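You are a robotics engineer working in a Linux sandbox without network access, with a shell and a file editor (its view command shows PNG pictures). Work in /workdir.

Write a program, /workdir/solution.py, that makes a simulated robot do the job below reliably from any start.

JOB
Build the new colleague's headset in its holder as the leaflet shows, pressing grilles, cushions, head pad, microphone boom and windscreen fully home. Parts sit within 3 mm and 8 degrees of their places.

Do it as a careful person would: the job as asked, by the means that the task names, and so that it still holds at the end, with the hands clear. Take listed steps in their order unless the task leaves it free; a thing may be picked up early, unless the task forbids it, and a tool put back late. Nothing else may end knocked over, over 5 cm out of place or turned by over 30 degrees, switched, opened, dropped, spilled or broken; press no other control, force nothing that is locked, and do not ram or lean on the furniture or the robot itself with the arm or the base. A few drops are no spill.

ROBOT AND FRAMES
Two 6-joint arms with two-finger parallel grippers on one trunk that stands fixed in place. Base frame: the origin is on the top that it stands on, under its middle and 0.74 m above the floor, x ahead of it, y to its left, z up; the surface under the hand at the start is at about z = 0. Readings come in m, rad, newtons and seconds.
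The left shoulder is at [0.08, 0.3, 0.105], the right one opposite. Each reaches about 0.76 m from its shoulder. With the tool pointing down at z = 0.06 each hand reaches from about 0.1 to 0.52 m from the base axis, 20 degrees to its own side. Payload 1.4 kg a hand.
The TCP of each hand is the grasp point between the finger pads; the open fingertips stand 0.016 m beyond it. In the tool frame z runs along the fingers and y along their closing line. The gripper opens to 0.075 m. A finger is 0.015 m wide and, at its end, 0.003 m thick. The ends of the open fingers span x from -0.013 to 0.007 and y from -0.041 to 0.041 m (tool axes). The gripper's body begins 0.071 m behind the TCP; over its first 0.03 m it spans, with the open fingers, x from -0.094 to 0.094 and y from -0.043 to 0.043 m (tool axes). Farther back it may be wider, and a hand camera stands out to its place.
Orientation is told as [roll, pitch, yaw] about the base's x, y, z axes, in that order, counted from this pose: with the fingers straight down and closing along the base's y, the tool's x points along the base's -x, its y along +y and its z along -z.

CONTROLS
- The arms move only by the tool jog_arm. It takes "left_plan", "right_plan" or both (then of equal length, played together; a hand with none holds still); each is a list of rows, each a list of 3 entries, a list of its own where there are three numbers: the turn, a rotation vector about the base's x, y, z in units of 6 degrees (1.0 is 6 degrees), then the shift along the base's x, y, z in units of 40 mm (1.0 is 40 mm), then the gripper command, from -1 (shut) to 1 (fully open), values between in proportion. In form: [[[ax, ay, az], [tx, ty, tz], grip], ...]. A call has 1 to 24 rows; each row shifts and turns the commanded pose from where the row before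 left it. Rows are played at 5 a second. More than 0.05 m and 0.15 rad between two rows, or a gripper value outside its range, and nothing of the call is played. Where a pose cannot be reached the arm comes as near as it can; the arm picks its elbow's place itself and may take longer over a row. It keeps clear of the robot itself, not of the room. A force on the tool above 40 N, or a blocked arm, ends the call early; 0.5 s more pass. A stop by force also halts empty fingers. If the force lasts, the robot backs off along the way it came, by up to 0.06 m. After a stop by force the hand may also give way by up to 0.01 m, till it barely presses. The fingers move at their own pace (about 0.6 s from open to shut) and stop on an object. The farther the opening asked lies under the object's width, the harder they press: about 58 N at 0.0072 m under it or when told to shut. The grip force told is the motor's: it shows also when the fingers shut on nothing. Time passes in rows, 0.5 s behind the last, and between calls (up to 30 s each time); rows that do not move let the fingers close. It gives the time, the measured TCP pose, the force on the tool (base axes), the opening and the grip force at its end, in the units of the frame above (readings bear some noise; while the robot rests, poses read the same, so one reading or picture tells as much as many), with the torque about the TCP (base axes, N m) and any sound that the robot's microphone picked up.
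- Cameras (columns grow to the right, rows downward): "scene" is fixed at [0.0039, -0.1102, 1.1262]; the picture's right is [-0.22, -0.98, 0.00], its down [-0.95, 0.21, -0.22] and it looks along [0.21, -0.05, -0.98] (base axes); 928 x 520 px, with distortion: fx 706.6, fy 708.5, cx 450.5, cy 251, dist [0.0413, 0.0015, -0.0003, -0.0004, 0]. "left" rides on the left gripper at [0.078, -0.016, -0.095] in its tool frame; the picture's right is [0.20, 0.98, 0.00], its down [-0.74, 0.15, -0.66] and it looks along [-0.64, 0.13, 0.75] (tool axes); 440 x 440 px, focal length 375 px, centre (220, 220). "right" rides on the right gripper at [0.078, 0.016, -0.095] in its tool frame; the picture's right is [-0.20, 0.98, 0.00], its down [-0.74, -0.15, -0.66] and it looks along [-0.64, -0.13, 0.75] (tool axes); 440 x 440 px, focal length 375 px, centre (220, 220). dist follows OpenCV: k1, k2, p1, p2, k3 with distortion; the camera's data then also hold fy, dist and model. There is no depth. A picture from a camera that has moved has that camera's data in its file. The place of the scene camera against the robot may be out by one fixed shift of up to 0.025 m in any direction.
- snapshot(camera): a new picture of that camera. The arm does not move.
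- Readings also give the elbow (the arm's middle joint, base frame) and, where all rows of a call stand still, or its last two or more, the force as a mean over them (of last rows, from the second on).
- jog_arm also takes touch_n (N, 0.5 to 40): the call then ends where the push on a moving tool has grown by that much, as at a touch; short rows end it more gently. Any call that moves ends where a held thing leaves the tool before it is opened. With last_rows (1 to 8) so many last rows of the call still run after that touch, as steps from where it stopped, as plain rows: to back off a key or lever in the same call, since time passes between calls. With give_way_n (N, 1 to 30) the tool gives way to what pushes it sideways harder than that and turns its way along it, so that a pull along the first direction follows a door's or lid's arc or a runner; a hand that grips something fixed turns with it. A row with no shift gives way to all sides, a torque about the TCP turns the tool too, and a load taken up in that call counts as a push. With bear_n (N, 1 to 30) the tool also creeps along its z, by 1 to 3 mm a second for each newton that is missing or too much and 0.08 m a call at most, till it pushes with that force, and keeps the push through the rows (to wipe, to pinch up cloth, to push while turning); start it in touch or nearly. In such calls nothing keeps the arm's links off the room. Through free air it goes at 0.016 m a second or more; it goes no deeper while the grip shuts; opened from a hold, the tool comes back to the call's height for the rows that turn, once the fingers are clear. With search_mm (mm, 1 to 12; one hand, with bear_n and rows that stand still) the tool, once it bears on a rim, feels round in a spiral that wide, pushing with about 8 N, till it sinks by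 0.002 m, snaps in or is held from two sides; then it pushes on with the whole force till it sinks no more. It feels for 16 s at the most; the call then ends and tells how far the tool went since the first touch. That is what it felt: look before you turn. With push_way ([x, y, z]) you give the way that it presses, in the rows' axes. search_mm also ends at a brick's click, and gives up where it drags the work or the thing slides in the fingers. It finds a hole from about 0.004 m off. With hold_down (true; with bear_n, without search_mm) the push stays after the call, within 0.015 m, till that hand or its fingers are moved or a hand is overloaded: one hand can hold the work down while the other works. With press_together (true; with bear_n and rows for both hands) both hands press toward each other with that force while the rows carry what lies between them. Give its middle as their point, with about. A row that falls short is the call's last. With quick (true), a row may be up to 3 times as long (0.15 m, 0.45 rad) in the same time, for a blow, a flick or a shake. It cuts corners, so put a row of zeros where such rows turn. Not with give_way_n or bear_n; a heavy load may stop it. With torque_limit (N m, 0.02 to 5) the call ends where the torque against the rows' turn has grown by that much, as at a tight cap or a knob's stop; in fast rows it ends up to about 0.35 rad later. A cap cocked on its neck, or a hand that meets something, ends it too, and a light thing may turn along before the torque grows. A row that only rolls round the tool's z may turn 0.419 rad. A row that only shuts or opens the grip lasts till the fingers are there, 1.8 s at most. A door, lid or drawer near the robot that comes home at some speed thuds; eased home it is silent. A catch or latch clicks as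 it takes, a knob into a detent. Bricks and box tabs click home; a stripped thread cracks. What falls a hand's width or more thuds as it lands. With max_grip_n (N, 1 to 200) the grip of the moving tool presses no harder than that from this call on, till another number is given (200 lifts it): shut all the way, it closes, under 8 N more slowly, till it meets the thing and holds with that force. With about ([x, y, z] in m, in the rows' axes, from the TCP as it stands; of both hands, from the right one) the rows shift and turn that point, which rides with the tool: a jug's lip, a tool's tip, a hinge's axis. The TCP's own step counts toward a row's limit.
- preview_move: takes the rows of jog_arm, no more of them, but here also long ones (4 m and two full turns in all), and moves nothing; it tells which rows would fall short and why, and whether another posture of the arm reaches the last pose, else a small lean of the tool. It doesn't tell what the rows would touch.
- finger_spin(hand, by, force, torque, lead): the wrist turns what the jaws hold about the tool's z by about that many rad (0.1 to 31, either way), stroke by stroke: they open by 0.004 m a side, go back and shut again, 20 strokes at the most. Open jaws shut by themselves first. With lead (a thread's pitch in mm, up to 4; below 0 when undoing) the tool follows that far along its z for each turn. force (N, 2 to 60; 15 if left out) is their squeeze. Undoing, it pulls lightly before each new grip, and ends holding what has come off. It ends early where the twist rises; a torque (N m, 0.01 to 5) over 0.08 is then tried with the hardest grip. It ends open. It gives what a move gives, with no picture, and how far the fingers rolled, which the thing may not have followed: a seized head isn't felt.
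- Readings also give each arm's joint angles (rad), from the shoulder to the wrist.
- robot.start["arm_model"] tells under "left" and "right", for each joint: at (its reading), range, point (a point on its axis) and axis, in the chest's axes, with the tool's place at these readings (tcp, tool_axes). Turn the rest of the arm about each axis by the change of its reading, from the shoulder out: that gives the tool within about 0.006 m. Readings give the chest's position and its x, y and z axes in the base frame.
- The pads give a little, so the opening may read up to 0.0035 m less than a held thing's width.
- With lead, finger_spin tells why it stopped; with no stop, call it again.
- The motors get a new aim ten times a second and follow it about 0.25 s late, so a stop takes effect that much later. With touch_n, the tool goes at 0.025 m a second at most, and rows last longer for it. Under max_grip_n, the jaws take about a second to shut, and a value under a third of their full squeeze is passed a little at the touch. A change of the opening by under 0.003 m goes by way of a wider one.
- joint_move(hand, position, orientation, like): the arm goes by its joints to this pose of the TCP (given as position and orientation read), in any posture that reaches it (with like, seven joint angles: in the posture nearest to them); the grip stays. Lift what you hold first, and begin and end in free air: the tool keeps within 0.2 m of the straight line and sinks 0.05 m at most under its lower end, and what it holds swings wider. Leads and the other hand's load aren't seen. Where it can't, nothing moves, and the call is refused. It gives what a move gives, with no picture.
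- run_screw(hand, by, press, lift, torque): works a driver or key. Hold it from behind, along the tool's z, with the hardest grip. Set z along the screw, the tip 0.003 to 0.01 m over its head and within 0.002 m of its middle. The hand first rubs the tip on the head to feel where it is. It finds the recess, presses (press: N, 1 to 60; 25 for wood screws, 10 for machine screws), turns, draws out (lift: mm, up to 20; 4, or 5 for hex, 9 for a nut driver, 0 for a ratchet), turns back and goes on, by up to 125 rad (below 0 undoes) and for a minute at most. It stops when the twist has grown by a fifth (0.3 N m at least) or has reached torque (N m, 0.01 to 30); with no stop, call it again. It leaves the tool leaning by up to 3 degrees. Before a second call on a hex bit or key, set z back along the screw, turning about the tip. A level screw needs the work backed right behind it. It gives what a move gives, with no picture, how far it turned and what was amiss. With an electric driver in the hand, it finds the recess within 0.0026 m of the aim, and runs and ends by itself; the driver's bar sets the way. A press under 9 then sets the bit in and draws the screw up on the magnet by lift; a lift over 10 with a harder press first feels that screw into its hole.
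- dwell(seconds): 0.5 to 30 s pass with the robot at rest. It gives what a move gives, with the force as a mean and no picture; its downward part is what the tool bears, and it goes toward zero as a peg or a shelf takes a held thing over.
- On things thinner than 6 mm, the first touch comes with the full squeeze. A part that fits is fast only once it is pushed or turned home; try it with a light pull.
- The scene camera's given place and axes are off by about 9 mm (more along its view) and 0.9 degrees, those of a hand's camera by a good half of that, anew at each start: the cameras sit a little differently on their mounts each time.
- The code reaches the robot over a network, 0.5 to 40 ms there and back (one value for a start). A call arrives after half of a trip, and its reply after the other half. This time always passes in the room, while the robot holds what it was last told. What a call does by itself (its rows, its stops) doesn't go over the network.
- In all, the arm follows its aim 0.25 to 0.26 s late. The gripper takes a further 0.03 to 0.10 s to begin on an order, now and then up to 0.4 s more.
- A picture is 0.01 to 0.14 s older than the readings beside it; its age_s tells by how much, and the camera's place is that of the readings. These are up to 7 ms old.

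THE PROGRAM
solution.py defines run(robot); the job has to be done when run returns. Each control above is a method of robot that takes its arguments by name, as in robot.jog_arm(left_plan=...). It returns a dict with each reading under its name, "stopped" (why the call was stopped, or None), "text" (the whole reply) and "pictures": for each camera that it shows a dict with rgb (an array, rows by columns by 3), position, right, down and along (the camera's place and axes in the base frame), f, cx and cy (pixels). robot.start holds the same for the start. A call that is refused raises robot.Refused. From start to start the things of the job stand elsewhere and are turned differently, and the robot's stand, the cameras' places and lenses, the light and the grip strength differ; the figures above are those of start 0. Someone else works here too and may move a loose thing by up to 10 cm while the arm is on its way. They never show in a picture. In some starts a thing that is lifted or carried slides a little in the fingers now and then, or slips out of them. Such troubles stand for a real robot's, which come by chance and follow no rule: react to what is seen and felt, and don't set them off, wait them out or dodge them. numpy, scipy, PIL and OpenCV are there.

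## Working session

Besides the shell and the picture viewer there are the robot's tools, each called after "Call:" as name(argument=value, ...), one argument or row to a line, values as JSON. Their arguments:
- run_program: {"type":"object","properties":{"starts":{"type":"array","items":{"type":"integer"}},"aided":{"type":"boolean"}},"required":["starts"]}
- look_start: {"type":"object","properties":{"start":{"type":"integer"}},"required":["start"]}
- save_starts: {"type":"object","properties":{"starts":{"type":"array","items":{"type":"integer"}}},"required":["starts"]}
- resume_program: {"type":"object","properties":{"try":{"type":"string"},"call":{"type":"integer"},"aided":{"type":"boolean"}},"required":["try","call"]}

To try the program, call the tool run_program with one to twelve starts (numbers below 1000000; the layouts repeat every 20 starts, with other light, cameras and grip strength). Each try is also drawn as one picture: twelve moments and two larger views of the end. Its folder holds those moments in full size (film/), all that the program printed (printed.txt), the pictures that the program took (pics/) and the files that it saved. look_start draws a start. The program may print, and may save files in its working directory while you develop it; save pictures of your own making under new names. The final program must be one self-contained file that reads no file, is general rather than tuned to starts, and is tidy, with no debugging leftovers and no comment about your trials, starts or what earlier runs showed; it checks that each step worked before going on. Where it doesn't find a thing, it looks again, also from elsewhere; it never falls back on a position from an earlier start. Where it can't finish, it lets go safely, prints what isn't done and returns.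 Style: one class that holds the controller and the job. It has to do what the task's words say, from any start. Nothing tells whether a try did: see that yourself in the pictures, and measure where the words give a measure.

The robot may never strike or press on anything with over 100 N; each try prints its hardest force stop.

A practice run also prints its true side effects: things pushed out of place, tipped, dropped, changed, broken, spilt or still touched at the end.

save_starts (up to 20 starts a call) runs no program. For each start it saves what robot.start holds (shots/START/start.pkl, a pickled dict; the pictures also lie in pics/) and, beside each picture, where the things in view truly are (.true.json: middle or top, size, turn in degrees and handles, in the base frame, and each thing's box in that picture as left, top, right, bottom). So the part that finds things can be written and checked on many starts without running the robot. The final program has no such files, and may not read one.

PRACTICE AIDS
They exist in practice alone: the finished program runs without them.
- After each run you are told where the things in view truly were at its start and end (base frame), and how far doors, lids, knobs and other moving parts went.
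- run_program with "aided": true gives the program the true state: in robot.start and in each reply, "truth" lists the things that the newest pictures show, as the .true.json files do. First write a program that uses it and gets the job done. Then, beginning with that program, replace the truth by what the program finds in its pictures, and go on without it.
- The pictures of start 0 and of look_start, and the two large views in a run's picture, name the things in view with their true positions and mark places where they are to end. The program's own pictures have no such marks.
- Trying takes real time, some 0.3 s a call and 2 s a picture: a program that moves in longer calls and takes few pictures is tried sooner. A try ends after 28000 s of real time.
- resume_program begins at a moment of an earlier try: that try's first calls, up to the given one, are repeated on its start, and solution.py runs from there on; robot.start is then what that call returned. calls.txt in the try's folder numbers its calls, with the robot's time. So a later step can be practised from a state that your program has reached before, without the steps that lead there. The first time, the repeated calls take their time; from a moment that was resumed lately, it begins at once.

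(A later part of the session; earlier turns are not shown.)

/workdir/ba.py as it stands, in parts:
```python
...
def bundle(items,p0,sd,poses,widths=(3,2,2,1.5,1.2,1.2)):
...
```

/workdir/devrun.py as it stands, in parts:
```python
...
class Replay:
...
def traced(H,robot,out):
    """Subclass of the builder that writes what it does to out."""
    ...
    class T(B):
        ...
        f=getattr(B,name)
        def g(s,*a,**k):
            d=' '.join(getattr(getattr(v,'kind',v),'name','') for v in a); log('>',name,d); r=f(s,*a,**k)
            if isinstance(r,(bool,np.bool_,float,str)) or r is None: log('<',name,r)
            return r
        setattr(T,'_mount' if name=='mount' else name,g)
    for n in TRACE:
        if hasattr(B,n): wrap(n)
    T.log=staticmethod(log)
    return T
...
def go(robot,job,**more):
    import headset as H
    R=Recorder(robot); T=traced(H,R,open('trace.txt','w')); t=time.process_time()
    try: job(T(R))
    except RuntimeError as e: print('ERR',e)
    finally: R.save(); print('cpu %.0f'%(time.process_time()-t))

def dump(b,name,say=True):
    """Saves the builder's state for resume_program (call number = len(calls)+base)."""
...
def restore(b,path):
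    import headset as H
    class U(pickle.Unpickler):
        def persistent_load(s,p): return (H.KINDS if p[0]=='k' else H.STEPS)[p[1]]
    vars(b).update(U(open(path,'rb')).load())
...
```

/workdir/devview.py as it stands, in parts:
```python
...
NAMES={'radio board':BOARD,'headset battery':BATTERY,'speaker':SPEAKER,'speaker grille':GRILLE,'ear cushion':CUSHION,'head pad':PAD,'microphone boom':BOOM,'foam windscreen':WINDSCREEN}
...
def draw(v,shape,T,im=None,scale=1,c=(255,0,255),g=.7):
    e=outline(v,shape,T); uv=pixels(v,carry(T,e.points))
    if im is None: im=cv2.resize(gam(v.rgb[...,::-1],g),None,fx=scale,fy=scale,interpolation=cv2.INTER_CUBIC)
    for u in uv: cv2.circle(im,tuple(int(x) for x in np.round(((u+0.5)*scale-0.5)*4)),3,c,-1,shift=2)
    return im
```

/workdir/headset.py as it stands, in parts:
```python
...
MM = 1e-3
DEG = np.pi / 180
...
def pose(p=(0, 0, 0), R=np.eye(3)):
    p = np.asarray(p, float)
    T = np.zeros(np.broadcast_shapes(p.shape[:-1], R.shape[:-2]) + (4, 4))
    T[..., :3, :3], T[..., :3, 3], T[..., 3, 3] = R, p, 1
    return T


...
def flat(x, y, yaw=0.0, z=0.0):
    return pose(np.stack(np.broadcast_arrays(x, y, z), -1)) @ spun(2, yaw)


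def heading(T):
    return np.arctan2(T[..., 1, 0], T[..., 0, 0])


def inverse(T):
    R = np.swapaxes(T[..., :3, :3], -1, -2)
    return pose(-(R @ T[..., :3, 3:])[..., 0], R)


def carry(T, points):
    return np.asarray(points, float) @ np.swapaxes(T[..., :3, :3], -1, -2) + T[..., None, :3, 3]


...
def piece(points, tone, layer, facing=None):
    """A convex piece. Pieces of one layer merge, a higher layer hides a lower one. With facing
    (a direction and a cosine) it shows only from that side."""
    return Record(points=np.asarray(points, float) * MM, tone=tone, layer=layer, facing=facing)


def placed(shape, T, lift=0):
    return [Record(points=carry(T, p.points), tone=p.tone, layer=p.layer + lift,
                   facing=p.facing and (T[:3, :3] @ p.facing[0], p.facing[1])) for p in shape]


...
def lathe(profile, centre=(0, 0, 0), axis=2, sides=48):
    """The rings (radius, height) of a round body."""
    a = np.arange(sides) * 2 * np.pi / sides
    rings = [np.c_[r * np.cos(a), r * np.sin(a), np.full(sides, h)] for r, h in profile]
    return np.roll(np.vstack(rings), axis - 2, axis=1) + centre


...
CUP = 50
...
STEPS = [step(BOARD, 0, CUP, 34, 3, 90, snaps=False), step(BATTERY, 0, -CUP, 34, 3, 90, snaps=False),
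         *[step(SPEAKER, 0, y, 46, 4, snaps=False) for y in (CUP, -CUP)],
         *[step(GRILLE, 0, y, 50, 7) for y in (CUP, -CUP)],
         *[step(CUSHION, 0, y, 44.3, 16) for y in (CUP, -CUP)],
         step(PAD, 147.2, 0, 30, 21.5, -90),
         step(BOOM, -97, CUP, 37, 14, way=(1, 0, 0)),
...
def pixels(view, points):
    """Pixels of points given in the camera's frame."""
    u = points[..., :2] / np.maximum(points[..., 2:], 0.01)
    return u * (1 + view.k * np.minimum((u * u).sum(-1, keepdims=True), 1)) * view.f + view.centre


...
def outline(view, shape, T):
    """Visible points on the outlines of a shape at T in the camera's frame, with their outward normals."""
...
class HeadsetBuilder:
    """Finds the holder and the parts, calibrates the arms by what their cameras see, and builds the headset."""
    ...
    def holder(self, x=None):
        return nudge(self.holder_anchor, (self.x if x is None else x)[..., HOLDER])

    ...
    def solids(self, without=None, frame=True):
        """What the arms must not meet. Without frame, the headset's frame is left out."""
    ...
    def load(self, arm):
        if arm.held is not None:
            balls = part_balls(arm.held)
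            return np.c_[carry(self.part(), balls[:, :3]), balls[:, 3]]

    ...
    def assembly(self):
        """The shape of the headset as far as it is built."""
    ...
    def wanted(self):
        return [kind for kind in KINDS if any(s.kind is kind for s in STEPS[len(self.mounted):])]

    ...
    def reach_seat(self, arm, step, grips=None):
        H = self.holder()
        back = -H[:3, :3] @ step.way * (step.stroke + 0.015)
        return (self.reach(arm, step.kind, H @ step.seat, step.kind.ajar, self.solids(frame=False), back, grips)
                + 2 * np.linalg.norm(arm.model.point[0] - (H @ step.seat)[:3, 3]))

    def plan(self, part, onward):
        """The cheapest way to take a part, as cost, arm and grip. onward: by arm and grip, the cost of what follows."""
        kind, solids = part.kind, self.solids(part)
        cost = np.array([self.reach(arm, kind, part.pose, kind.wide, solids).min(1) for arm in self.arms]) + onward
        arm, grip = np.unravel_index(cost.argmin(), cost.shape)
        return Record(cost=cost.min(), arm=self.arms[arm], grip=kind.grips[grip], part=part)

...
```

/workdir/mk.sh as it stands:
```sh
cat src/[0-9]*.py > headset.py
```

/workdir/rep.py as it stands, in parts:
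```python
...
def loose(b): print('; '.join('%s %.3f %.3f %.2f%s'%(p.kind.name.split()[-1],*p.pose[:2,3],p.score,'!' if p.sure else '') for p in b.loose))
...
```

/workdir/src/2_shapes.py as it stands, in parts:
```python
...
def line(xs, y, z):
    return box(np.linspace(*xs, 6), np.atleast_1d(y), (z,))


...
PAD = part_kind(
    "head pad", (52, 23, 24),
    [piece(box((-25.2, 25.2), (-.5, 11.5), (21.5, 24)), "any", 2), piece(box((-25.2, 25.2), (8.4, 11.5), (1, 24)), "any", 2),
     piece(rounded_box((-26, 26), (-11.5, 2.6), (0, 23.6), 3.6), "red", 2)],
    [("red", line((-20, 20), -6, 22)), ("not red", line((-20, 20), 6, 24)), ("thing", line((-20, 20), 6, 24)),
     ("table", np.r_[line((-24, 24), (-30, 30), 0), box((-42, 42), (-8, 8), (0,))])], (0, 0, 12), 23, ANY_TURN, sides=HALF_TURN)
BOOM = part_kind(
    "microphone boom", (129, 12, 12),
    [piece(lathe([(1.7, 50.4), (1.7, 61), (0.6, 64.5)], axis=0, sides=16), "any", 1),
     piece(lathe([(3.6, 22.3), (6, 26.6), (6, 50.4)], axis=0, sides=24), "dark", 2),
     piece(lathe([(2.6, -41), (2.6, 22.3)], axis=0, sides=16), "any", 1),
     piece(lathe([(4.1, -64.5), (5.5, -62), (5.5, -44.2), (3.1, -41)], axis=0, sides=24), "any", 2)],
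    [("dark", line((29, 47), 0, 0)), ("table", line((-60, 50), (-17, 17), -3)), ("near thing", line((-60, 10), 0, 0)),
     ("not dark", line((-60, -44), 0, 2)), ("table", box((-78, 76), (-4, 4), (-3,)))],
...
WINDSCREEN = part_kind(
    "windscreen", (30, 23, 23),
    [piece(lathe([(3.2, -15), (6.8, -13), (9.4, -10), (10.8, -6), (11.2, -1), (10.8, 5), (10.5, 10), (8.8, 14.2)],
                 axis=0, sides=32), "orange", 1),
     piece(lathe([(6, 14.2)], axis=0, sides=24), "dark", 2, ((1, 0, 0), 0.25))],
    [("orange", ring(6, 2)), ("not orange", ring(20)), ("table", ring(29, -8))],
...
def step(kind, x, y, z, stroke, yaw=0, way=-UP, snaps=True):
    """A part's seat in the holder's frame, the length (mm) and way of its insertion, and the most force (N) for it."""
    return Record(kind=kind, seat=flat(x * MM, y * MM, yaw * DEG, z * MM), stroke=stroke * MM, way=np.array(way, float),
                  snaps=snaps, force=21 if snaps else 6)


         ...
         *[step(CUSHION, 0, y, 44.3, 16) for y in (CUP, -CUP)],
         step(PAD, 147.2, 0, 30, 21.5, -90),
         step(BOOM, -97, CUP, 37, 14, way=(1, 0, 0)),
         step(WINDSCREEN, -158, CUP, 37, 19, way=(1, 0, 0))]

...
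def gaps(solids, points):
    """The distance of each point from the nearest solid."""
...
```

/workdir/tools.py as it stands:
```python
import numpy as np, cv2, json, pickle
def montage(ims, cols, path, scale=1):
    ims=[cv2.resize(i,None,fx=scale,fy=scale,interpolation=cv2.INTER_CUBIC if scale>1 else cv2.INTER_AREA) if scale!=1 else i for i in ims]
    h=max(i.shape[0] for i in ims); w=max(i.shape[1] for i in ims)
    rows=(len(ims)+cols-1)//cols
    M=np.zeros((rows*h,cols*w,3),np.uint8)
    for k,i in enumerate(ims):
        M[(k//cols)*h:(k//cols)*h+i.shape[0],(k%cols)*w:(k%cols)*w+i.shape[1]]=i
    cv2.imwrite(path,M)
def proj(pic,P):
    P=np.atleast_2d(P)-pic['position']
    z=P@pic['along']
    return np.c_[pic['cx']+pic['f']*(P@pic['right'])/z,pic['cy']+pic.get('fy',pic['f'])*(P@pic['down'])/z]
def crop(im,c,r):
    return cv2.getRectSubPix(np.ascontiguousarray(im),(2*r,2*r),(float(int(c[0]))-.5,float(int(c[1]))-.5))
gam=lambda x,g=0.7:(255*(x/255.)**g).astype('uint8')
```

View /workdir/v/a.png

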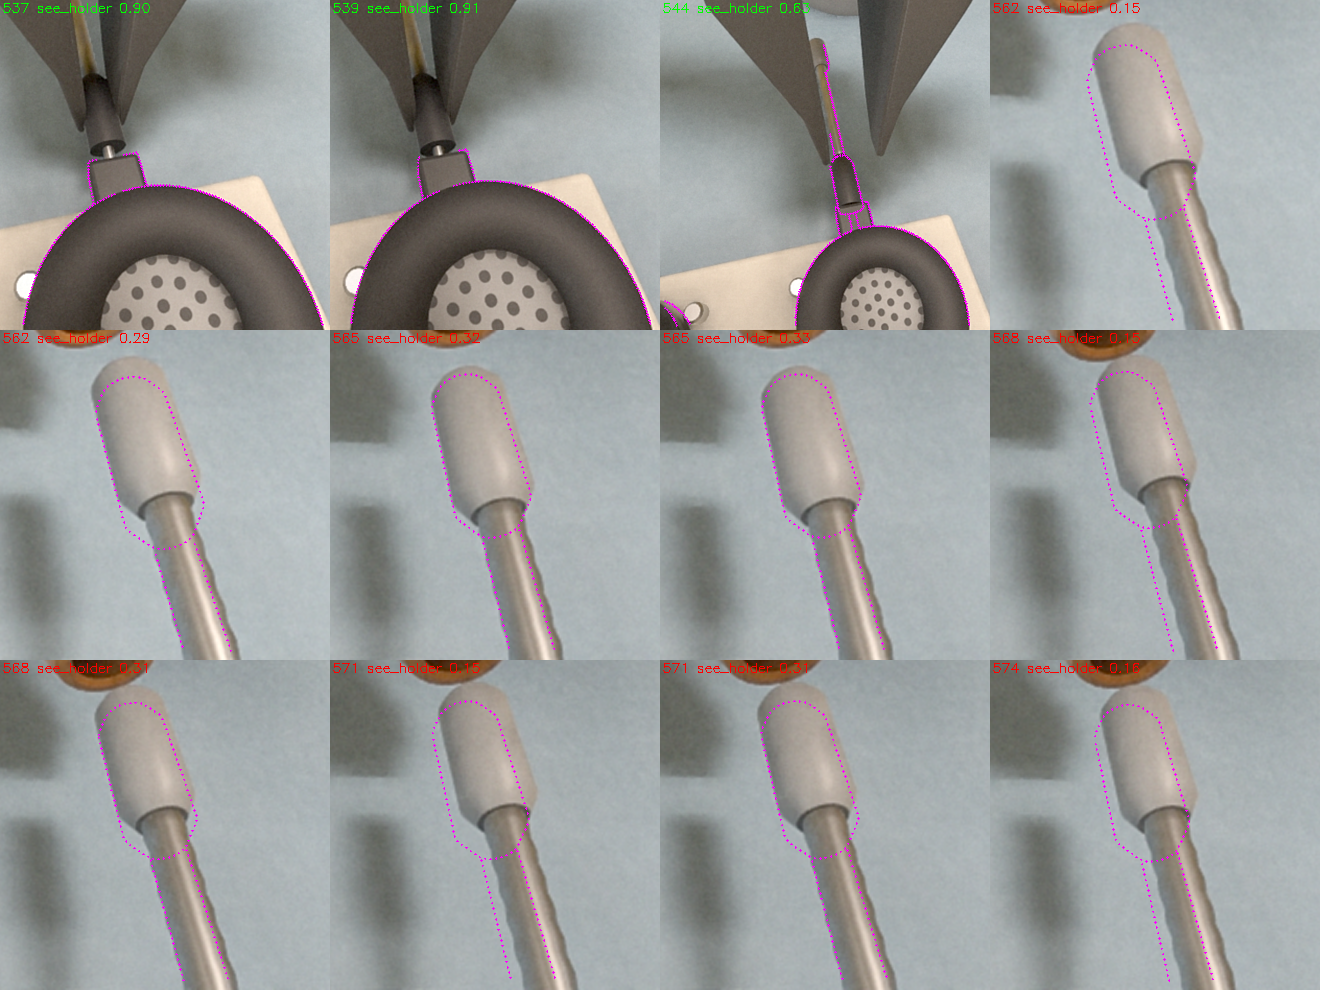

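```bash
cd /workdir && ls runs/025_start0 | head -30; cat runs/025_start0/printed.txt | head -60; cat shots/0/*scene*.true.json 2>/dev/null | head -c 3000; ls shots/0 shots/0/pics
```

```text
calls.pkl
calls.txt
film
film.png
headset_used.py
pics
printed.txt
s0_37.state
s10_558.state
s1_65.state
s2_120.state
s3_158.state
s4_198.state
s5_269.state
s6_298.state
s7_393.state
s8_459.state
s9_512.state
solution.py
trace.txt
ERR not mounted
cpu 35
shots/0:
pics
start.pkl

shots/0/pics:
000_left.json
000_left.png
000_left.true.json
000_right.json
000_right.png
000_right.true.json
000_scene.json
000_scene.png
000_scene.true.json
```

```bash
cd /workdir && cat ba.py | head -80; cat devview.py
```

```text
"""Bundle adjustment of shape parameters. items: (view, shape_of(params), prior pose in camera frame, prior covariance of a nudge)."""
from devview import *
def links(view,shape,T):
    eye=inverse(T)[:3,3]; vis=[p.facing is None or np.dot(p.facing[0],eye-p.points[0])>p.facing[1]*np.linalg.norm(eye-p.points[0]) for p in shape]
    layers=paint(view,[p for p,v in zip(shape,vis) if v],T); out=[]; base=0
    for p,v in zip(shape,vis):
        first=base; base+=len(p.points); seen=carry(T,p.points)
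        if not v or p.tone is None or seen[:,2].min()<.015: continue
        uv=pixels(view,seen); a=cv2.convexHull(uv.astype(np.float32),returnPoints=False).ravel(); b=np.roll(a,-1); run=uv[b]-uv[a]; l=np.hypot(*run.T)+1e-9; e=np.cumsum(l)
        s=np.arange(1.5,min(e[-1],4000),3); k=np.searchsorted(e,s); t=1-(e[k]-s)/l[k]; t=t*seen[a[k],2]/(t*seen[a[k],2]+(1-t)*seen[b[k],2])
        out.append(np.c_[a[k]+first,b[k]+first,t,run[k,::-1]*(1,-1)/l[k,None],np.tile((*TONES[p.tone],p.layer),(len(k),1))])
    o=np.vstack(out); uv=pixels(view,carry(T,pts(o,np.vstack([p.points for p in shape])))); m=((uv>4)&(uv<435)).all(1); o,uv=o[m],uv[m]
    i,u=(tuple(np.int32(np.round(uv+side*o[:,3:5])).T[::-1]) for side in (-1,2))
    return o[(layers[i]<=o[:,8])&(layers[u]<o[:,8])&~view.hidden[i]]
def pts(o,P): return P[o[:,0].astype(int)]*(1-o[:,2:3])+P[o[:,1].astype(int)]*o[:,2:3]
def bundle(items,p0,sd,poses,widths=(3,2,2,1.5,1.2,1.2)):
    p=np.array(p0,float); n=len(p); poses=list(poses)
    for w in widths:
        A=np.diag(1/np.square(sd)); g=-A@(p-p0); keep=[]; hit=[]; cache={}
        for (v,mk,T0,C),T in zip(items,poses):
            if mk not in cache:
                al=lambda p:np.vstack([q.points for q in mk(p)]); P=al(p); cache[mk]=(mk(p),P,[(al(p+.01*np.eye(n)[i])-P)/.01 for i in range(n)])
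            shape,P,dP=cache[mk]; o=links(v,shape,T); lever=pts(o,P)@T[:3,:3].T; seen=lever+T[:3,3]
            ac=o[:,3:5]*v.f/seen[:,2:]; pull=np.c_[ac,-(ac*seen[:,:2]).sum(1)/seen[:,2]]; J=np.c_[pull,np.cross(lever,pull)]
            K=np.stack([((pts(o,d)@T[:3,:3].T)*pull).sum(1) for d in dP],1)
            off,worth=nearest_edges(v,pixels(v,seen),Record(normal=o[:,3:5],tone=o[:,5:8]),w); wt=worth/(1+(off/w)**2)**2/3
            S=np.linalg.inv(C); Hh=np.linalg.inv(J.T@(J*wt[:,None])+S); B=K.T@(J*wt[:,None]); r=J.T@(wt*off)-S@step_between(T0,T)
            A+=K.T@(K*wt[:,None])-B@Hh@B.T; g+=K.T@(wt*off)-B@Hh@r; keep.append((Hh,B,r)); hit.append((worth*np.exp(-.5*(off/.8)**2)).mean())
        d=np.linalg.solve(A,g); p+=d; poses=[nudge(T,Hh@(r-B.T@d)) for T,(Hh,B,r) in zip(poses,keep)]
    return p,np.sqrt(np.diag(np.linalg.inv(A))),poses,np.array(hit)
def camera_prior(T,shift,angle):
    """Covariance of a nudge of T (shape in the camera's frame) where the camera is unsure by shift and angle about the fingertips."""
    M=np.eye(6); r=T[:3,3]-(0,0,.13); M[:3,3:]=np.cross(np.eye(3),r).T
    return M@spread(shift,angle)@M.T
from headset import *
import pickle,json,time
from tools import montage,gam,crop
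np.set_printoptions(precision=3,suppress=True,linewidth=200)
NAMES={'radio board':BOARD,'headset battery':BATTERY,'speaker':SPEAKER,'speaker grille':GRILLE,'ear cushion':CUSHION,'head pad':PAD,'microphone boom':BOOM,'foam windscreen':WINDSCREEN}
def classes(v):
    C=colours(v); im=np.full(v.rgb.shape,(255,0,255),np.uint8)
    for n,c in (('pale',(180,230,255)),('grey',(170,170,170)),('table',(230,200,160)),('dark',(0,0,0)),('green',(0,200,0)),('blue',(255,0,0)),('orange',(0,140,255)),('red',(0,0,220))): im[C[n]]=c
    return im
def label(im,v,T,text,c=(0,255,255)):
    u=pixels(v,carry(inverse(v.camera),[T[:3,3]]))[0].astype(int); cv2.putText(im,text,(int(u[0]),int(u[1])),0,.4,c,1)
def draw(v,shape,T,im=None,scale=1,c=(255,0,255),g=.7):
    e=outline(v,shape,T); uv=pixels(v,carry(T,e.points))
    if im is None: im=cv2.resize(gam(v.rgb[...,::-1],g),None,fx=scale,fy=scale,interpolation=cv2.INTER_CUBIC)
    for u in uv: cv2.circle(im,tuple(int(x) for x in np.round(((u+0.5)*scale-0.5)*4)),3,c,-1,shift=2)
    return im
```

```bash
cd /workdir && cat exp.py | head -60; cat > solution.py <<'EOF'
import sys; sys.path.insert(0,'/workdir')
from devrun import *
import headset as H
def job(b):
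    restore(b,'/workdir/runs/025_start0/s10_558.state')
    r=b.robot.snapshot(camera='scene')
    for t in r['truth']: print(t)
    print(b.holder())
def run(robot): go(robot,job)
EOF
```

```text
from devrun import *
from headset import *
def choose(b,arm,step):
    k=step.kind; best=None
    for p in b.loose:
        if p.kind is k:
            c=b.reach(arm,k,p.pose,min(OPEN,k.width+.022),b.solids(p)).min(1)+b.reach(arm,k,b.holder()@step.seat,k.width+.006,b.solids(frame=False),-step.way*.04).min(1)
            if best is None or c.min()-p.score<best[0]: best=(c.min()-p.score,p,k.grips[c.argmin()],c.argmin())
    return best
def look2(b,arm):
    v=b.look(arm); a=b.see_held(arm,v); return a,b.see_holder(arm,v)
def hover(b,arm,step):
    k=step.kind; g=inverse(b.part())
    c=b.reach(arm,k,b.holder()@step.seat,k.width+.006,b.solids(frame=False),-step.way*.04,grips=g[None])[0]
    spin=k.spins[c.argmin()]; b.spin=spin
    ok=b.travel(arm,goal(b,step,step.stroke+.03)); print('travel',ok,c.min(),look2(b,arm))
    b.steer(arm,goal(b,step,step.stroke+.004)); print(look2(b,arm))
def goal(b,step,back=0):
    H=b.holder(); return shifted(H@step.seat@b.spin@inverse(b.part()),-H[:3,:3]@step.way*back)
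def err(b,arm,step):
    return step_between(step.seat@b.spin,inverse(b.holder())@b.tool(arm)@b.part())*1000
def rep(b,arm,step,tag=''):
    r=b.reading; print(tag,err(b,arm,step).round(1),'F',np.round(r[arm.name+'_ft_force'],1),'w %.1f'%(b.width(arm)*1000),r['stopped'] or '')
def align(b,arm,step,n=5):
    way=b.holder()[:3,:3]@step.way
    for i in range(n):
        look2(b,arm)
        if i==n-1 or b.trim(arm,goal(b,step,step.stroke+.002),b.part()[:3,3],way,.0008,.002): break
    rep(b,arm,step,'aligned %d'%i)
def sounds(b): return {k:v for k,v in b.reading.items() if not k.startswith(('left','right','chest','t','pic')) and v}
def hover(b,arm,step):
    k=step.kind; c=b.reach_seat(arm,step,inverse(b.part())[None])[0]; b.spin=k.spins[c.argmin()]
    ok=b.travel(arm,goal(b,step,step.stroke+.03)); print('travel',ok,'%.2f'%c.min(),look2(b,arm))
    b.steer(arm,goal(b,step,step.stroke+.003))
def push(b,arm,step,f,look=True):
    way=b.holder()[:3,:3]@step.way; T=b.tool(arm); left=(goal(b,step)[:3,3]-T[:3,3])@way
    b.press(arm,shifted(T,way*np.clip(left,0,.01)),b.part()[:3,3],way*f); s=sounds(b)
    rep(b,arm,step,'press %d %s %s'%(f,s or '',look2(b,arm) if look else ''))
```

Call:
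resume_program(
  try="025_start0",
  call=558,
  aided=true,
)

```text
start 0: the program ran to its end; ended at 880 s after 1 calls; force stops 0; side effects: headset foam is still touched; picture: runs/026_start0/film.png
truly, at the start (base frame, m): radio board middle [0.294, 0.209, 0.006], turned 70.0 degrees; headset battery middle [0.373, -0.406, 0.006], turned 91.0 degrees; speaker middle [0.373, 0.339, 0.006], turned 99.0 degrees; speaker middle [0.272, -0.261, 0.006], turned 34.0 degrees; speaker grille middle [0.101, 0.068, 0.005], turned 65.0 degrees; ear cushion middle [0.139, 0.199, 0.013], turned -45.0 degrees; speaker grille middle [0.243, -0.574, 0.005], turned -105.0 degrees; ear cushion middle [0.135, -0.112, 0.013], turned -117.0 degrees; head pad middle [0.168, -0.237, 0.012], turned -25.0 degrees; microphone boom middle [0.302, 0.12, 0.006], turned 36.0 degrees; foam windscreen middle [0.467, -0.447, 0.011], turned 38.0 degrees; headset frame middle [0.334, -0.1, 0.041], turned -90.0 degrees; leaflet middle [0.567, -0.124, 0.133], turned -88.0 degrees
truly, at the end (base frame, m): speaker middle [0.28, -0.149, 0.052], turned 168.0 degrees; speaker grille middle [0.281, -0.05, 0.055], turned 59.0 degrees; ear cushion middle [0.28, -0.15, 0.057], turned -37.0 degrees; speaker grille middle [0.28, -0.15, 0.055], turned -19.0 degrees; ear cushion middle [0.281, -0.05, 0.057], turned -179.0 degrees; head pad middle [0.428, -0.101, 0.044], turned -91.0 degrees; microphone boom middle [0.183, -0.049, 0.037], turned -91.0 degrees; foam windscreen middle [0.467, -0.45, 0.05], turned 37.0 degrees; leaflet middle [0.567, -0.124, 0.133], turned -88.0 degrees; headset frame middle [0.335, -0.101, 0.041], turned -91.0 degrees
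{'name': 'speaker', 'centre': [0.28, -0.149, 0.052], 'size': [0.036, 0.036, 0.011], 'yaw': 168.0, 'tilt': 0, 'foot_top_z': [0.046, 0.057]}
{'name': 'speaker grille', 'centre': [0.281, -0.05, 0.055], 'size': [0.051, 0.051, 0.01], 'yaw': 59.0, 'tilt': 0, 'foot_top_z': [0.05, 0.06]}
{'name': 'ear cushion', 'centre': [0.28, -0.15, 0.057], 'size': [0.058, 0.058, 0.026], 'yaw': -37.0, 'tilt': 0, 'foot_top_z': [0.044, 0.07]}
{'name': 'speaker grille', 'centre': [0.28, -0.15, 0.055], 'size': [0.051, 0.051, 0.01], 'yaw': -19.0, 'tilt': 0, 'foot_top_z': [0.05, 0.06]}
{'name': 'ear cushion', 'centre': [0.281, -0.05, 0.057], 'size': [0.058, 0.058, 0.026], 'yaw': -179.0, 'tilt': 0, 'foot_top_z': [0.044, 0.07]}
{'name': 'head pad', 'centre': [0.428, -0.101, 0.044], 'size': [0.052, 0.023, 0.024], 'yaw': -91.0, 'tilt': 0, 'foot_top_z': [0.032, 0.056]}
{'name': 'microphone boom', 'centre': [0.183, -0.049, 0.037], 'size': [0.012, 0.012, 0.129], 'yaw': -91.0, 'tilt': 90, 'foot_top_z': [0.029, 0.045]}
{'name': 'foam windscreen', 'centre': [0.467, -0.45, 0.05], 'size': [0.023, 0.023, 0.03], 'yaw': 37.0, 'tilt': 90, 'foot_top_z': [0.035, 0.065]}
{'name': 'leaflet', 'centre': [0.567, -0.124, 0.133], 'size': [0.42, 0.193, 0.265], 'yaw': -88.0, 'tilt': 0, 'foot_top_z': [0.0, 0.265]}
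{'name': 'headset frame', 'centre': [0.335, -0.101, 0.041], 'size': [0.165, 0.202, 0.022], 'yaw': -91.0, 'tilt': 0, 'foot_top_z': [0.03, 0.052]}
[[ 1.    0.01  0.    0.28]
 [-0.01  1.   -0.   -0.1 ]
 [-0.    0.    1.   -0.  ]
 [ 0.    0.    0.    1.  ]]
cpu 0
```

```bash
cd /workdir && cat > collect.py <<'EOF'
"""python3 collect.py RUN...: replays tries and stores every fit (view, shape kind, expected pose, doubt, fitted pose) in RUN/fits.pkl"""
import sys,io,os,importlib.util
from devrun import *
import headset as H
def collect(folder):
    R=Replay(folder); out=io.StringIO(); T=traced(H,R,out); items=[]
    def hook(s,view,shape,f,ok,name):
        kind=[k.name for k in H.KINDS if k.shape is shape]
        v=H.Record(**{**vars(view),'rgb':view.rgb.astype(np.uint8),'colours':None})
        items.append(dict(call=len(R.calls),name=name,kind=kind[0] if kind else None,view=v,pose=f.pose,guess=T.last['a'][2],doubt=T.last['a'][3],support=f.support,ok=ok,mounted=len(s.mounted)))
    T.hook=staticmethod(hook)
    spec=importlib.util.spec_from_file_location('sol',folder+'/solution.py'); m=importlib.util.module_from_spec(spec); spec.loader.exec_module(m)
    os.chdir('/tmp'); R.pics={k:'/workdir/'+v for k,v in R.pics.items()}; so=sys.stdout; sys.stdout=io.StringIO()
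    try: m.job(T(R))
    except (SystemExit,RuntimeError): pass
    finally: sys.stdout=so; os.chdir('/workdir')
    pickle.dump(items,open(folder+'/fits.pkl','wb')); print(folder,len(items))
for f in sys.argv[1:]: collect(f)
EOF
sed -i 's/    T.log=staticmethod(log)/    T.log=staticmethod(log); T.last=last/' devrun.py
(python3 collect.py runs/025_start0 & python3 collect.py runs/025_start2; wait); tail -22 runs/025_start2/trace.txt | cut -c1-120
```

```text
runs/025_start2 213
runs/025_start0 291
[355] > mount right windscreen
[360]   learn see_held ok sup 0.61 n 78 surp 0 [ 0.1  0.   0.3 -1.4  0.7 -0.3]
[360]   learn see_holder NO sup 0.13 n 84 surp 0 [-0.   0.  -0.   0.  -0.2 -0. ]
[360]   learn see_holder NO sup 0.29 n 96 surp 3 [-1.2  2.3  2.  -2.4  1.8 -4.8]
[360]   work False [-36.3   0.1  -2.2  -3.   11.4   2.4] w 20.8
[363]   learn see_held ok sup 0.63 n 78 surp 0 [ 0.  -0.   0.1  0.2  0.5 -0.6]
[363]   learn see_holder NO sup 0.22 n 100 surp 0 [ 0.2  0.6  0.7 -0.7  1.  -0.5]
[363]   learn see_holder NO sup 0.32 n 104 surp 2 [-1.1  2.   1.6 -1.8  1.5 -4.6]
[363]   work False [-28.5   1.3   0.9   7.3  -1.8   8.3] w 20.8
[366]   learn see_held ok sup 0.62 n 78 surp 0 [ 0.   0.   0.3 -1.4  0.7 -0.2]
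[366]   learn see_holder NO sup 0.20 n 103 surp 0 [ 0.2  0.1  0.2 -0.  -0.3  0.9]
[366]   learn see_holder NO sup 0.30 n 106 surp 2 [-1.1  2.4  2.1 -1.8  2.2 -4.8]
[366]   work False [-29.4  -1.1  -2.8 -13.   -0.3   3.1] w 20.8
[369]   learn see_held ok sup 0.63 n 78 surp 0 [ 0.  -0.   0.2 -0.8  0.4 -0.2]
[369]   learn see_holder NO sup 0.19 n 95 surp 0 [ 0.   0.6  0.6 -0.4  0.1 -0.2]
[369]   learn see_holder NO sup 0.32 n 102 surp 2 [-1.2  2.8  2.4 -1.9  1.8 -4.6]
[369]   work False [-32.5   0.2   0.2   1.3   0.7   4. ] w 20.8
[372]   learn see_held ok sup 0.63 n 78 surp 0 [ 0.  -0.   0.2 -0.7  0.5 -0.3]
[372]   learn see_holder NO sup 0.32 n 101 surp 1 [-0.7  1.9  1.7 -1.3  1.4 -3.2]
[372]   learn see_holder NO sup 0.32 n 100 surp 1 [-0.7  1.9  1.7 -1.2  1.5 -3.2]
[372]   work False [-32.3   0.3  -0.6  -2.8   3.3   4.7] w 20.8
[374] < mount False
```

```bash
cd /workdir && cat > ba_boom.py <<'EOF'
from ba import *
import headset as H
items=[i for r in ('025_start0','025_start2') for i in pickle.load(open(f'runs/{r}/fits.pkl','rb'))]
for i in items: i['view'].rgb=i['view'].rgb.astype(np.float32)
names='jackr jack1 jack2 bodyr bodyend body0 bodyr0 bodyx0 tuber micr0 micx0 micr1 micx1 micr2 micx2 micr micx3 micx4 micr4 seat'.split()
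p0=np.array([1.7,61,64.5,6,50.4,26.6,3.6,22.3,2.6,2,-67.5,4.1,-66.5,5.2,-65,5.5,-63.5,-47,3.5,-97.])
def boom(p):
    d=Record(**dict(zip(names,p)))
    return [piece(lathe([(d.jackr, d.bodyend), (d.jackr, d.jack1), (0.6, d.jack2)], axis=0, sides=16), "any", 1),
     piece(lathe([(d.bodyr0, d.bodyx0), (d.bodyr, d.body0), (d.bodyr, d.bodyend)], axis=0, sides=24), "dark", 2),
     piece(lathe([(d.tuber, d.micx4+3), (d.tuber, d.bodyx0)], axis=0, sides=16), "any", 2),
     piece(lathe([(d.micr0,d.micx0),(d.micr1,d.micx1),(d.micr2,d.micx2),(d.micr,d.micx3),(d.micr,d.micx4),(d.micr4,d.micx4+3)], axis=0, sides=24), "any", 2)]
b=HeadsetBuilder.__new__(HeadsetBuilder); b.mounted=STEPS[:9]; base=b.assembly()
def built(p): return base+placed(boom(p),flat(p[-1]*MM,CUP*MM,0,.037),8)
use=[];poses=[]
for i in items:
    if i['kind']=='microphone boom' and i['ok']: use.append((i['view'],boom,i['pose'],i['doubt']*4)); poses.append(i['pose'])
    elif i['name']=='see_holder' and i['mounted']==10 and (not use or use[-1][0].rgb.sum()!=i['view'].rgb.sum()): use.append((i['view'],built,i['guess'],i['doubt'])); poses.append(i['guess'])
sd=np.array([.3,1,1,.3,.05,1,.5,1,.3,.01,3,.01,3,.01,3,.5,3,3,1,2.])
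p,s,poses,hit=bundle(use,p0,sd,poses,(6,5,4,3,2,2,1.5,1.2,1.2))
print(', '.join('%s %.1f±%.1f'%t for t in zip(names,p,s))); print(hit.round(2))
ims=[]
for k in [0,1,2,len(use)//2-6,len(use)//2-5,len(use)//2-3,len(use)-6,len(use)-1]:
    v,mk=use[k][:2]; e=outline(v,mk(p),poses[k]); uv=pixels(v,carry(poses[k],e.points)); r=int(min(220,max(45,np.ptp(uv,axis=0).max()/2+15))); z=330/(2*r)
    ims.append(crop(draw(v,mk(p),poses[k],scale=z),np.clip((uv.min(0)+uv.max(0))/2,r,440-r)*z,165)[::-1,::-1].copy())
montage(ims,4,'v/a.png')
EOF
rm -f v/a.png; python3 ba_boom.py
```

```text
jackr 0.3±0.1, jack1 61.0±1.0, jack2 63.5±0.2, bodyr 5.9±0.0, bodyend 50.4±0.0, body0 26.6±0.5, bodyr0 3.6±0.3, bodyx0 22.4±0.4, tuber 2.0±0.0, micr0 2.0±0.0, micx0 -67.5±3.0, micr1 4.1±0.0, micx1 -65.6±0.5, micr2 5.2±0.0, micx2 -64.4±0.6, micr 6.0±0.1, micx3 -63.0±0.7, micx4 -45.4±0.5, micr4 3.8±0.3, seat -99.9±0.3
[0.5  0.51 0.65 0.63 0.61 0.64 0.64 0.62 0.65 0.64 0.58 0.54 0.48 0.48 0.45 0.67 0.24 0.21 0.26 0.27 0.28 0.51 0.49 0.68 0.59 0.62 0.62 0.57 0.58 0.58 0.6  0.52 0.44 0.39 0.37 0.37 0.57 0.42 0.39
 0.24 0.41 0.41]
```

View /workdir/v/a.png

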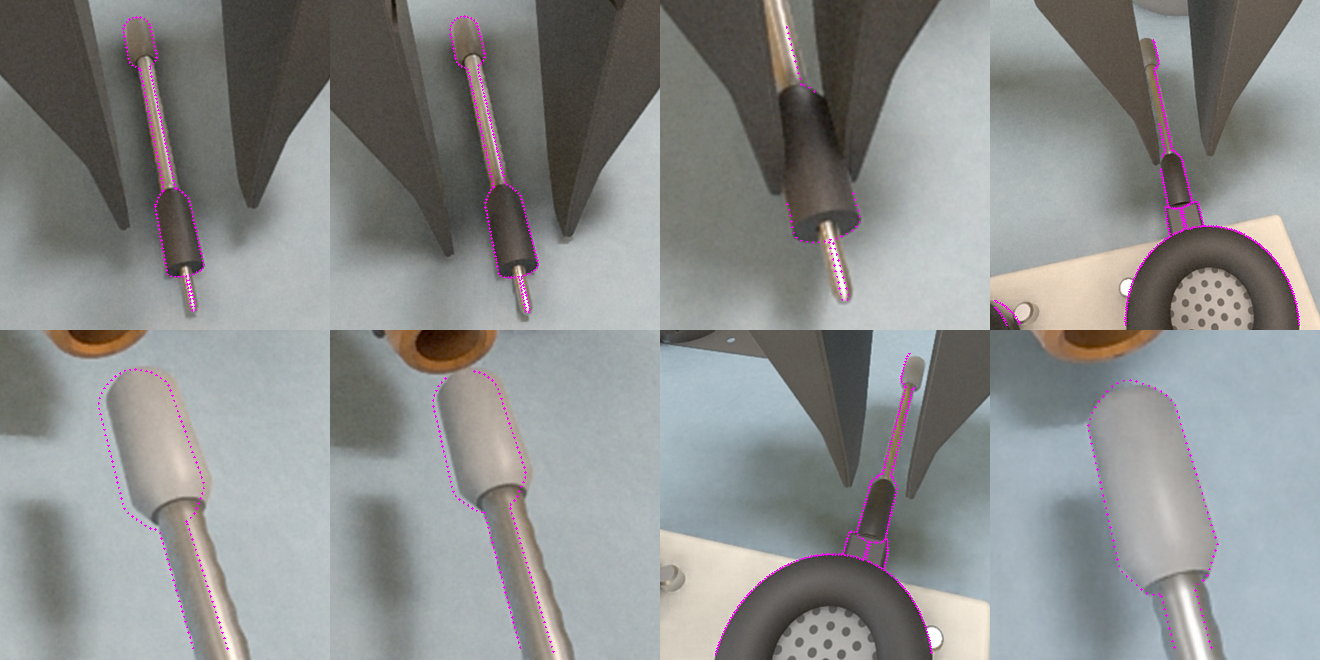

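```bash
cd /workdir && sed -i 's/axis=0, sides=16), "any", 1)/axis=0, sides=16), "warm", 1)/; s/sides=16), "any", 2)/sides=16), "warm", 2)/; s/sides=24), "any", 2)/sides=24), "warm", 2)/' ba_boom.py && sed -i "s/use.append((i\['view'\],built,i\['guess'\],i\['doubt'\]))/use.append((i['view'],built,i['guess'],i['doubt']+spread(.0015,0)))/; s/1,2.\])/1,.5])/" ba_boom.py && sed -i 's/p0=np.array(\[1.7,61,64.5,6,50.4,26.6,3.6,22.3,2.6,/p0=np.array([1.7,61,64.5,6,50.4,26.6,3.6,22.3,3,/' ba_boom.py; rm -f v/a.png; python3 ba_boom.py
```

```text
jackr 1.7±0.0, jack1 61.3±0.3, jack2 63.7±0.2, bodyr 5.9±0.0, bodyend 50.4±0.0, body0 26.2±0.5, bodyr0 3.8±0.3, bodyx0 22.4±0.5, tuber 3.1±0.0, micr0 2.0±0.0, micx0 -67.5±3.0, micr1 4.1±0.0, micx1 -66.4±0.6, micr2 5.2±0.0, micx2 -65.2±0.6, micr 6.0±0.0, micx3 -64.0±0.6, micx4 -46.3±0.6, micr4 4.0±0.2, seat -97.4±0.4
[0.7  0.69 0.51 0.65 0.66 0.66 0.66 0.64 0.66 0.64 0.57 0.56 0.47 0.46 0.46 0.7  0.55 0.57 0.53 0.55 0.57 0.7  0.68 0.63 0.62 0.61 0.63 0.59 0.6  0.56 0.61 0.56 0.44 0.44 0.42 0.41 0.63 0.63 0.63
 0.6  0.63 0.65]
```

View /workdir/v/a.png

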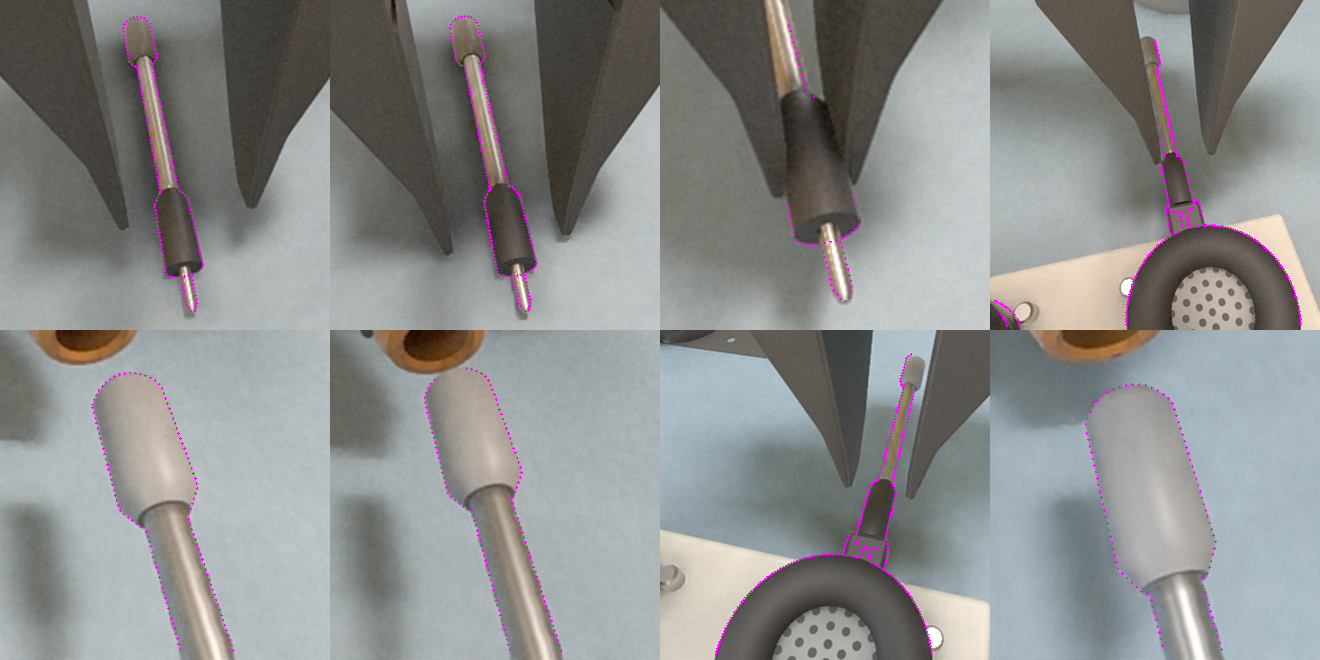

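```bash
cd /workdir && python3 - <<'EOF'
import re
s=open('src/2_shapes.py').read()
a=s.index('    [piece(lathe([(1.7, 50.4)'); z=s.index('    [("dark", line((29, 47)')
s=s[:a]+'''    [piece(lathe([(1.7, 50.4), (1.7, 61.3), (0.6, 63.7)], axis=0, sides=16), "warm", 1),
     piece(lathe([(3.8, 22.4), (5.9, 26.2), (5.9, 50.4)], axis=0, sides=24), "dark", 2),
     piece(lathe([(3.1, -43.3), (3.1, 22.4)], axis=0, sides=16), "warm", 2),
     piece(lathe([(4.1, -66.4), (6, -64), (6, -46.3), (4, -43.3)], axis=0, sides=24), "warm", 2)],
'''+s[z:]
s=s.replace('step(PAD, 147.2, 0, 30, 21.5, -90)','step(PAD, 147.2, 0, 32, 19.5, -90)').replace('step(BOOM, -97, CUP, 37, 14,','step(BOOM, -97.2, CUP, 37, 13.5,').replace('step(WINDSCREEN, -158, CUP, 37, 19,','step(WINDSCREEN, -159, CUP, 37, 20,')
open('src/2_shapes.py','w').write(s)
EOF
sh mk.sh; cat > feas.py <<'EOF'
from devview import *
import glob
def setup(n):
    st=pickle.load(open(f'shots/{n}/start.pkl','rb')); b=HeadsetBuilder(Record(start=st))
    tr={}
    for c in ('scene','left','right'):
        j=json.load(open(f'shots/{n}/pics/000_{c}.true.json')); j=j if isinstance(j,list) else j.get('things',j)
        for t in j: tr[(t['name'],tuple(t['centre']))]=t
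    for t in tr.values():
        x,y,z=t['centre']; yaw=t['yaw']*DEG
        if t['name']=='headset frame': b.holder_anchor=flat(x,y,yaw+np.pi/2)@pose((-.055,0,0))
        elif t['name']=='leaflet': L=flat(x,y,yaw+np.pi/2)@pose((-.085,0,0))
        elif t['name'] in NAMES:
            k=NAMES[t['name']]; b.loose.append(Record(kind=k,pose=flat(x,y,yaw+np.pi/2*k.lying,k.rest),score=1,sure=True))
    b.leaflet=inverse(b.holder_anchor)@L
    return b
if __name__=='__main__':
  for n in range(20):
    b=setup(n); line_=[]; loose=b.loose
    for i,s in enumerate(STEPS):
        b.mounted=STEPS[:i]; b.loose=[p for p in loose if p.kind in b.wanted()]
        on=np.array([b.reach_seat(a,s).min(1) for a in b.arms])
        pl=[b.plan(p,on) for p in loose if p.kind is s.kind]
        tk=[b.plan(p,np.zeros_like(on)).cost for p in loose if p.kind is s.kind]
        if i in (3,5,7): line_.append('%.1f'%on.min()); continue
        line_.append('%s %s%.1f:'%(s.kind.name.split()[-1][:3],'LR'[on.min(1).argmin()],on.min())+','.join('%.1f'%p.cost if np.isfinite(p.cost) else 'f' if np.isfinite(t) else 'D' for p,t in zip(pl,tk)))
    print(n,'%3.0f'%(heading(b.holder())/DEG),' '.join(line_))
EOF
python3 feas.py
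```

```text
0   0 boa R0.8:1.1 bat R0.7:0.7 spe R0.7:0.9,0.8 0.6 gri R0.7:0.8,0.8 0.6 cus R0.9:1.1,0.9 0.7 pad R0.9:1.1 boo R0.7:0.9 win L1.0:1.5
1   0 boa R0.7:1.2 bat R0.6:1.1 spe R0.6:0.7,0.7 0.5 gri R0.6:0.7,0.7 0.5 cus R0.8:1.6,1.3 0.7 pad R0.9:0.9 boo R0.7:1.0 win R0.6:0.8
2   0 boa R0.7:1.2 bat R0.6:1.0 spe R0.6:0.7,0.7 0.5 gri R0.6:1.1,0.7 0.5 cus R0.8:1.2,0.8 0.7 pad R0.9:0.9 boo R0.7:1.0 win R0.6:0.8
3  45 boa R0.7:0.9 bat R0.8:0.9 spe R0.6:0.7,1.8 0.7 gri R0.6:0.7,0.7 0.7 cus R0.8:1.5,1.1 0.8 pad R1.1:1.3 boo R0.6:1.4 win R0.9:D
4   0 boa R0.9:1.4 bat R0.7:D spe R0.8:0.9,0.8 0.6 gri R0.8:0.9,0.9 0.6 cus R0.9:1.5,0.9 0.8 pad R1.0:1.1 boo R0.7:1.0 win L1.0:1.5
5 -45 boa L0.8:D bat L0.7:0.9 spe L0.7:D,0.8 0.6 gri L0.7:0.8,0.8 0.6 cus L0.8:0.9,f 0.8 pad L1.1:1.8 boo L0.7:3.2 win L0.5:2.0
6  45 boa R0.8:0.9 bat R0.8:0.9 spe R0.7:1.1,0.8 0.7 gri R0.7:0.8,0.7 0.7 cus R0.9:1.0,0.9 0.9 pad R1.1:D boo R0.6:1.9 win R0.9:D
7  45 boa R0.7:0.8 bat R0.8:D spe R0.6:0.7,1.3 0.7 gri R0.6:0.7 0.7 cus R0.8:0.9,0.8 0.8 pad R1.1:1.4 boo R0.6:1.3 win R0.9:f
8  45 boa R0.7: bat R0.8:0.8 spe R0.6:1.1,0.7 0.7 gri R0.6:0.7,0.7 0.7 cus R0.8:0.9,D 0.8 pad R1.1:f boo R0.6:2.4 win R0.9:D
9 -45 boa L0.8:0.9 bat L0.8:D spe L0.7:0.8,0.9 0.7 gri L0.7:D,2.0 0.7 cus L0.9:1.2,1.0 0.9 pad L1.1:1.5 boo L0.7:1.8 win L0.6:1.1
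10   0 boa R0.7:0.7 bat R0.6:0.6 spe R0.6:1.0,1.8 0.5 gri R0.6:1.1,0.7 0.5 cus R0.7:1.2 0.6 pad R0.8:0.9 boo R0.5:1.0 win R0.6:0.8Traceback (most recent call last):
  File "/workdir/feas.py", line 19, in <module>
    b=setup(n); line_=[]; loose=b.loose
  File "/workdir/feas.py", line 15, in setup
    b.leaflet=inverse(b.holder_anchor)@L
              ~~~~~~~^^^^^^^^^^^^^^^^^
  File "/workdir/headset.py", line 42, in inverse
    R = np.swapaxes(T[..., :3, :3], -1, -2)
                    ~^^^^^^^^^^^^^
TypeError: 'NoneType' object is not subscriptable
```

```bash
cd /workdir && python3 - <<'EOF'
s=open('feas.py').read()
s=s.replace("    b.leaflet=inverse(b.holder_anchor)@L","    if b.holder_anchor is None: print('(no frame; leaflet',L[:2,3],')'); b.holder_anchor=flat(.229,-.2)\n    b.leaflet=inverse(b.holder_anchor)@L")
s=s.replace("        if i in (3,5,7): line_","""        for p,t in zip([p for p in loose if p.kind is s.kind],tk):
            if i not in (3,5,7) and not np.isfinite(t): print('     ',n,s.kind.name,p.pose[:2,3],'r %.2f'%min(np.linalg.norm(p.pose[:2,3]-a.model.point[0,:2]) for a in b.arms),'yaw %.0f'%(heading(p.pose)/DEG),'gap %.3f'%(gaps(b.solids(p),p.pose[None,:3,3])[0]),'inH',(inverse(b.holder())@p.pose)[:2,3])
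        if i in (3,5,7): line_""").replace("    print(n,'%3.0f'","    if n>10: print(n,'%3.0f'")
open('feas.py','w').write(s)
EOF
python3 feas.py
```

```text
      3 windscreen [ 0.719 -0.221] r 0.66 yaw 96 gap 0.074 inH [ 0.223 -0.315]
      4 battery [ 0.133 -0.356] r 0.09 yaw 68 gap 0.033 inH [-0.146 -0.256]
      5 radio board [0.762 0.395] r 0.71 yaw -150 gap 0.063 inH [0.13  0.468]
      5 speaker [0.787 0.318] r 0.73 yaw -172 gap 0.143 inH [0.202 0.431]
      6 head pad [ 0.654 -0.499] r 0.63 yaw -139 gap 0.073 inH [-0.02  -0.465]
      6 windscreen [ 0.65  -0.407] r 0.60 yaw 133 gap 0.249 inH [ 0.042 -0.397]
      7 battery [ 0.539 -0.532] r 0.53 yaw 63 gap 0.114 inH [-0.125 -0.407]
      8 cushion [ 0.715 -0.195] r 0.66 yaw 102 gap 0.066 inH [ 0.238 -0.293]
      8 windscreen [ 0.665 -0.284] r 0.61 yaw 112 gap 0.119 inH [ 0.14  -0.321]
      9 battery [0.036 0.097] r 0.20 yaw 94 gap 0.048 inH [-0.173 -0.256]
      9 grille [0.622 0.554] r 0.62 yaw -89 gap 0.132 inH [-0.081  0.482]Traceback (most recent call last):
  File "/workdir/feas.py", line 20, in <module>
    b=setup(n); line_=[]; loose=b.loose
  File "/workdir/feas.py", line 15, in setup
    if b.holder_anchor is None: print('(no frame; leaflet',L[:2,3],')'); b.holder_anchor=flat(.229,-.2)
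                                                           ^
UnboundLocalError: cannot access local variable 'L' where it is not associated with a value
```

```bash
cd /workdir && python3 - <<'EOF'
s=open('feas.py').read()
s=s.replace("    tr={}\n","    tr={}; L=None\n").replace("    if b.holder_anchor is None: print('(no frame; leaflet',L[:2,3],')'); b.holder_anchor=flat(.229,-.2)\n","    if b.holder_anchor is None or L is None: print('skip',n,[k[0] for k in tr]); return\n").replace("b=setup(n); line_=[]; loose=b.loose","b=setup(n)\n    if b is None: continue\n    line_=[]; loose=b.loose").replace("range(20):","range(11,20):")
open('feas.py','w').write(s)
EOF
python3 feas.py
```

```text
skip 11 ['radio board', 'headset battery', 'speaker', 'speaker', 'speaker grille', 'ear cushion', 'speaker grille', 'ear cushion', 'head pad', 'microphone boom', 'foam windscreen']
12   0 boa R0.7:0.8 bat R0.6:0.7 spe R0.6:0.7,0.6 0.5 gri R0.6:0.7,0.7 0.5 cus R0.7:1.6,0.8 0.7 pad R0.8:0.9 boo R0.6:1.1 win R0.5:0.6
      13 windscreen [ 0.676 -0.285] r 0.62 yaw 174 gap 0.192 inH [ 0.147 -0.33 ]
13  45 boa R0.7:0.9 bat R0.8:0.9 spe R0.6:0.7,0.7 0.7 gri R0.6:0.7,0.7 0.7 cus R0.8:0.9,1.2 0.8 pad R1.1:f boo R0.6:1.4 win R0.9:D
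      14 speaker [ 0.686 -0.154] r 0.64 yaw -3 gap 0.043 inH [ 0.247 -0.344]
14  45 boa R0.8:1.7 bat R0.7:0.9 spe R0.7:0.9,D 0.6 gri R0.7:0.9,0.7 0.6 cus R0.8:0.9,0.9 0.8 pad L0.9:1.3 boo R0.6:1.0 win R0.6:f
skip 15 ['radio board', 'headset battery', 'speaker', 'speaker', 'speaker grille', 'ear cushion', 'speaker grille', 'ear cushion', 'head pad', 'microphone boom', 'foam windscreen', 'headset frame']
skip 16 ['radio board', 'headset battery', 'speaker', 'speaker', 'speaker grille', 'ear cushion', 'speaker grille', 'ear cushion', 'head pad', 'microphone boom', 'foam windscreen']
      17 cushion [ 0.772 -0.278] r 0.71 yaw 35 gap 0.169 inH [ 0.22  -0.392]
      17 windscreen [ 0.66  -0.424] r 0.61 yaw 127 gap 0.261 inH [ 0.037 -0.416]
17  45 boa R0.7:1.5 bat R0.8:0.8 spe R0.6:0.7,0.9 0.7 gri R0.6:0.9,0.7 0.7 cus R0.8:0.9,D 0.8 pad R1.1: boo R0.6:0.7 win R0.9:D
skip 18 ['radio board', 'headset battery', 'speaker', 'speaker', 'speaker grille', 'ear cushion', 'speaker grille', 'ear cushion', 'head pad', 'microphone boom', 'foam windscreen', 'headset frame']
skip 19 ['radio board', 'headset battery', 'speaker', 'speaker', 'speaker grille', 'ear cushion', 'speaker grille', 'ear cushion', 'head pad', 'microphone boom', 'foam windscreen', 'headset frame']
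```

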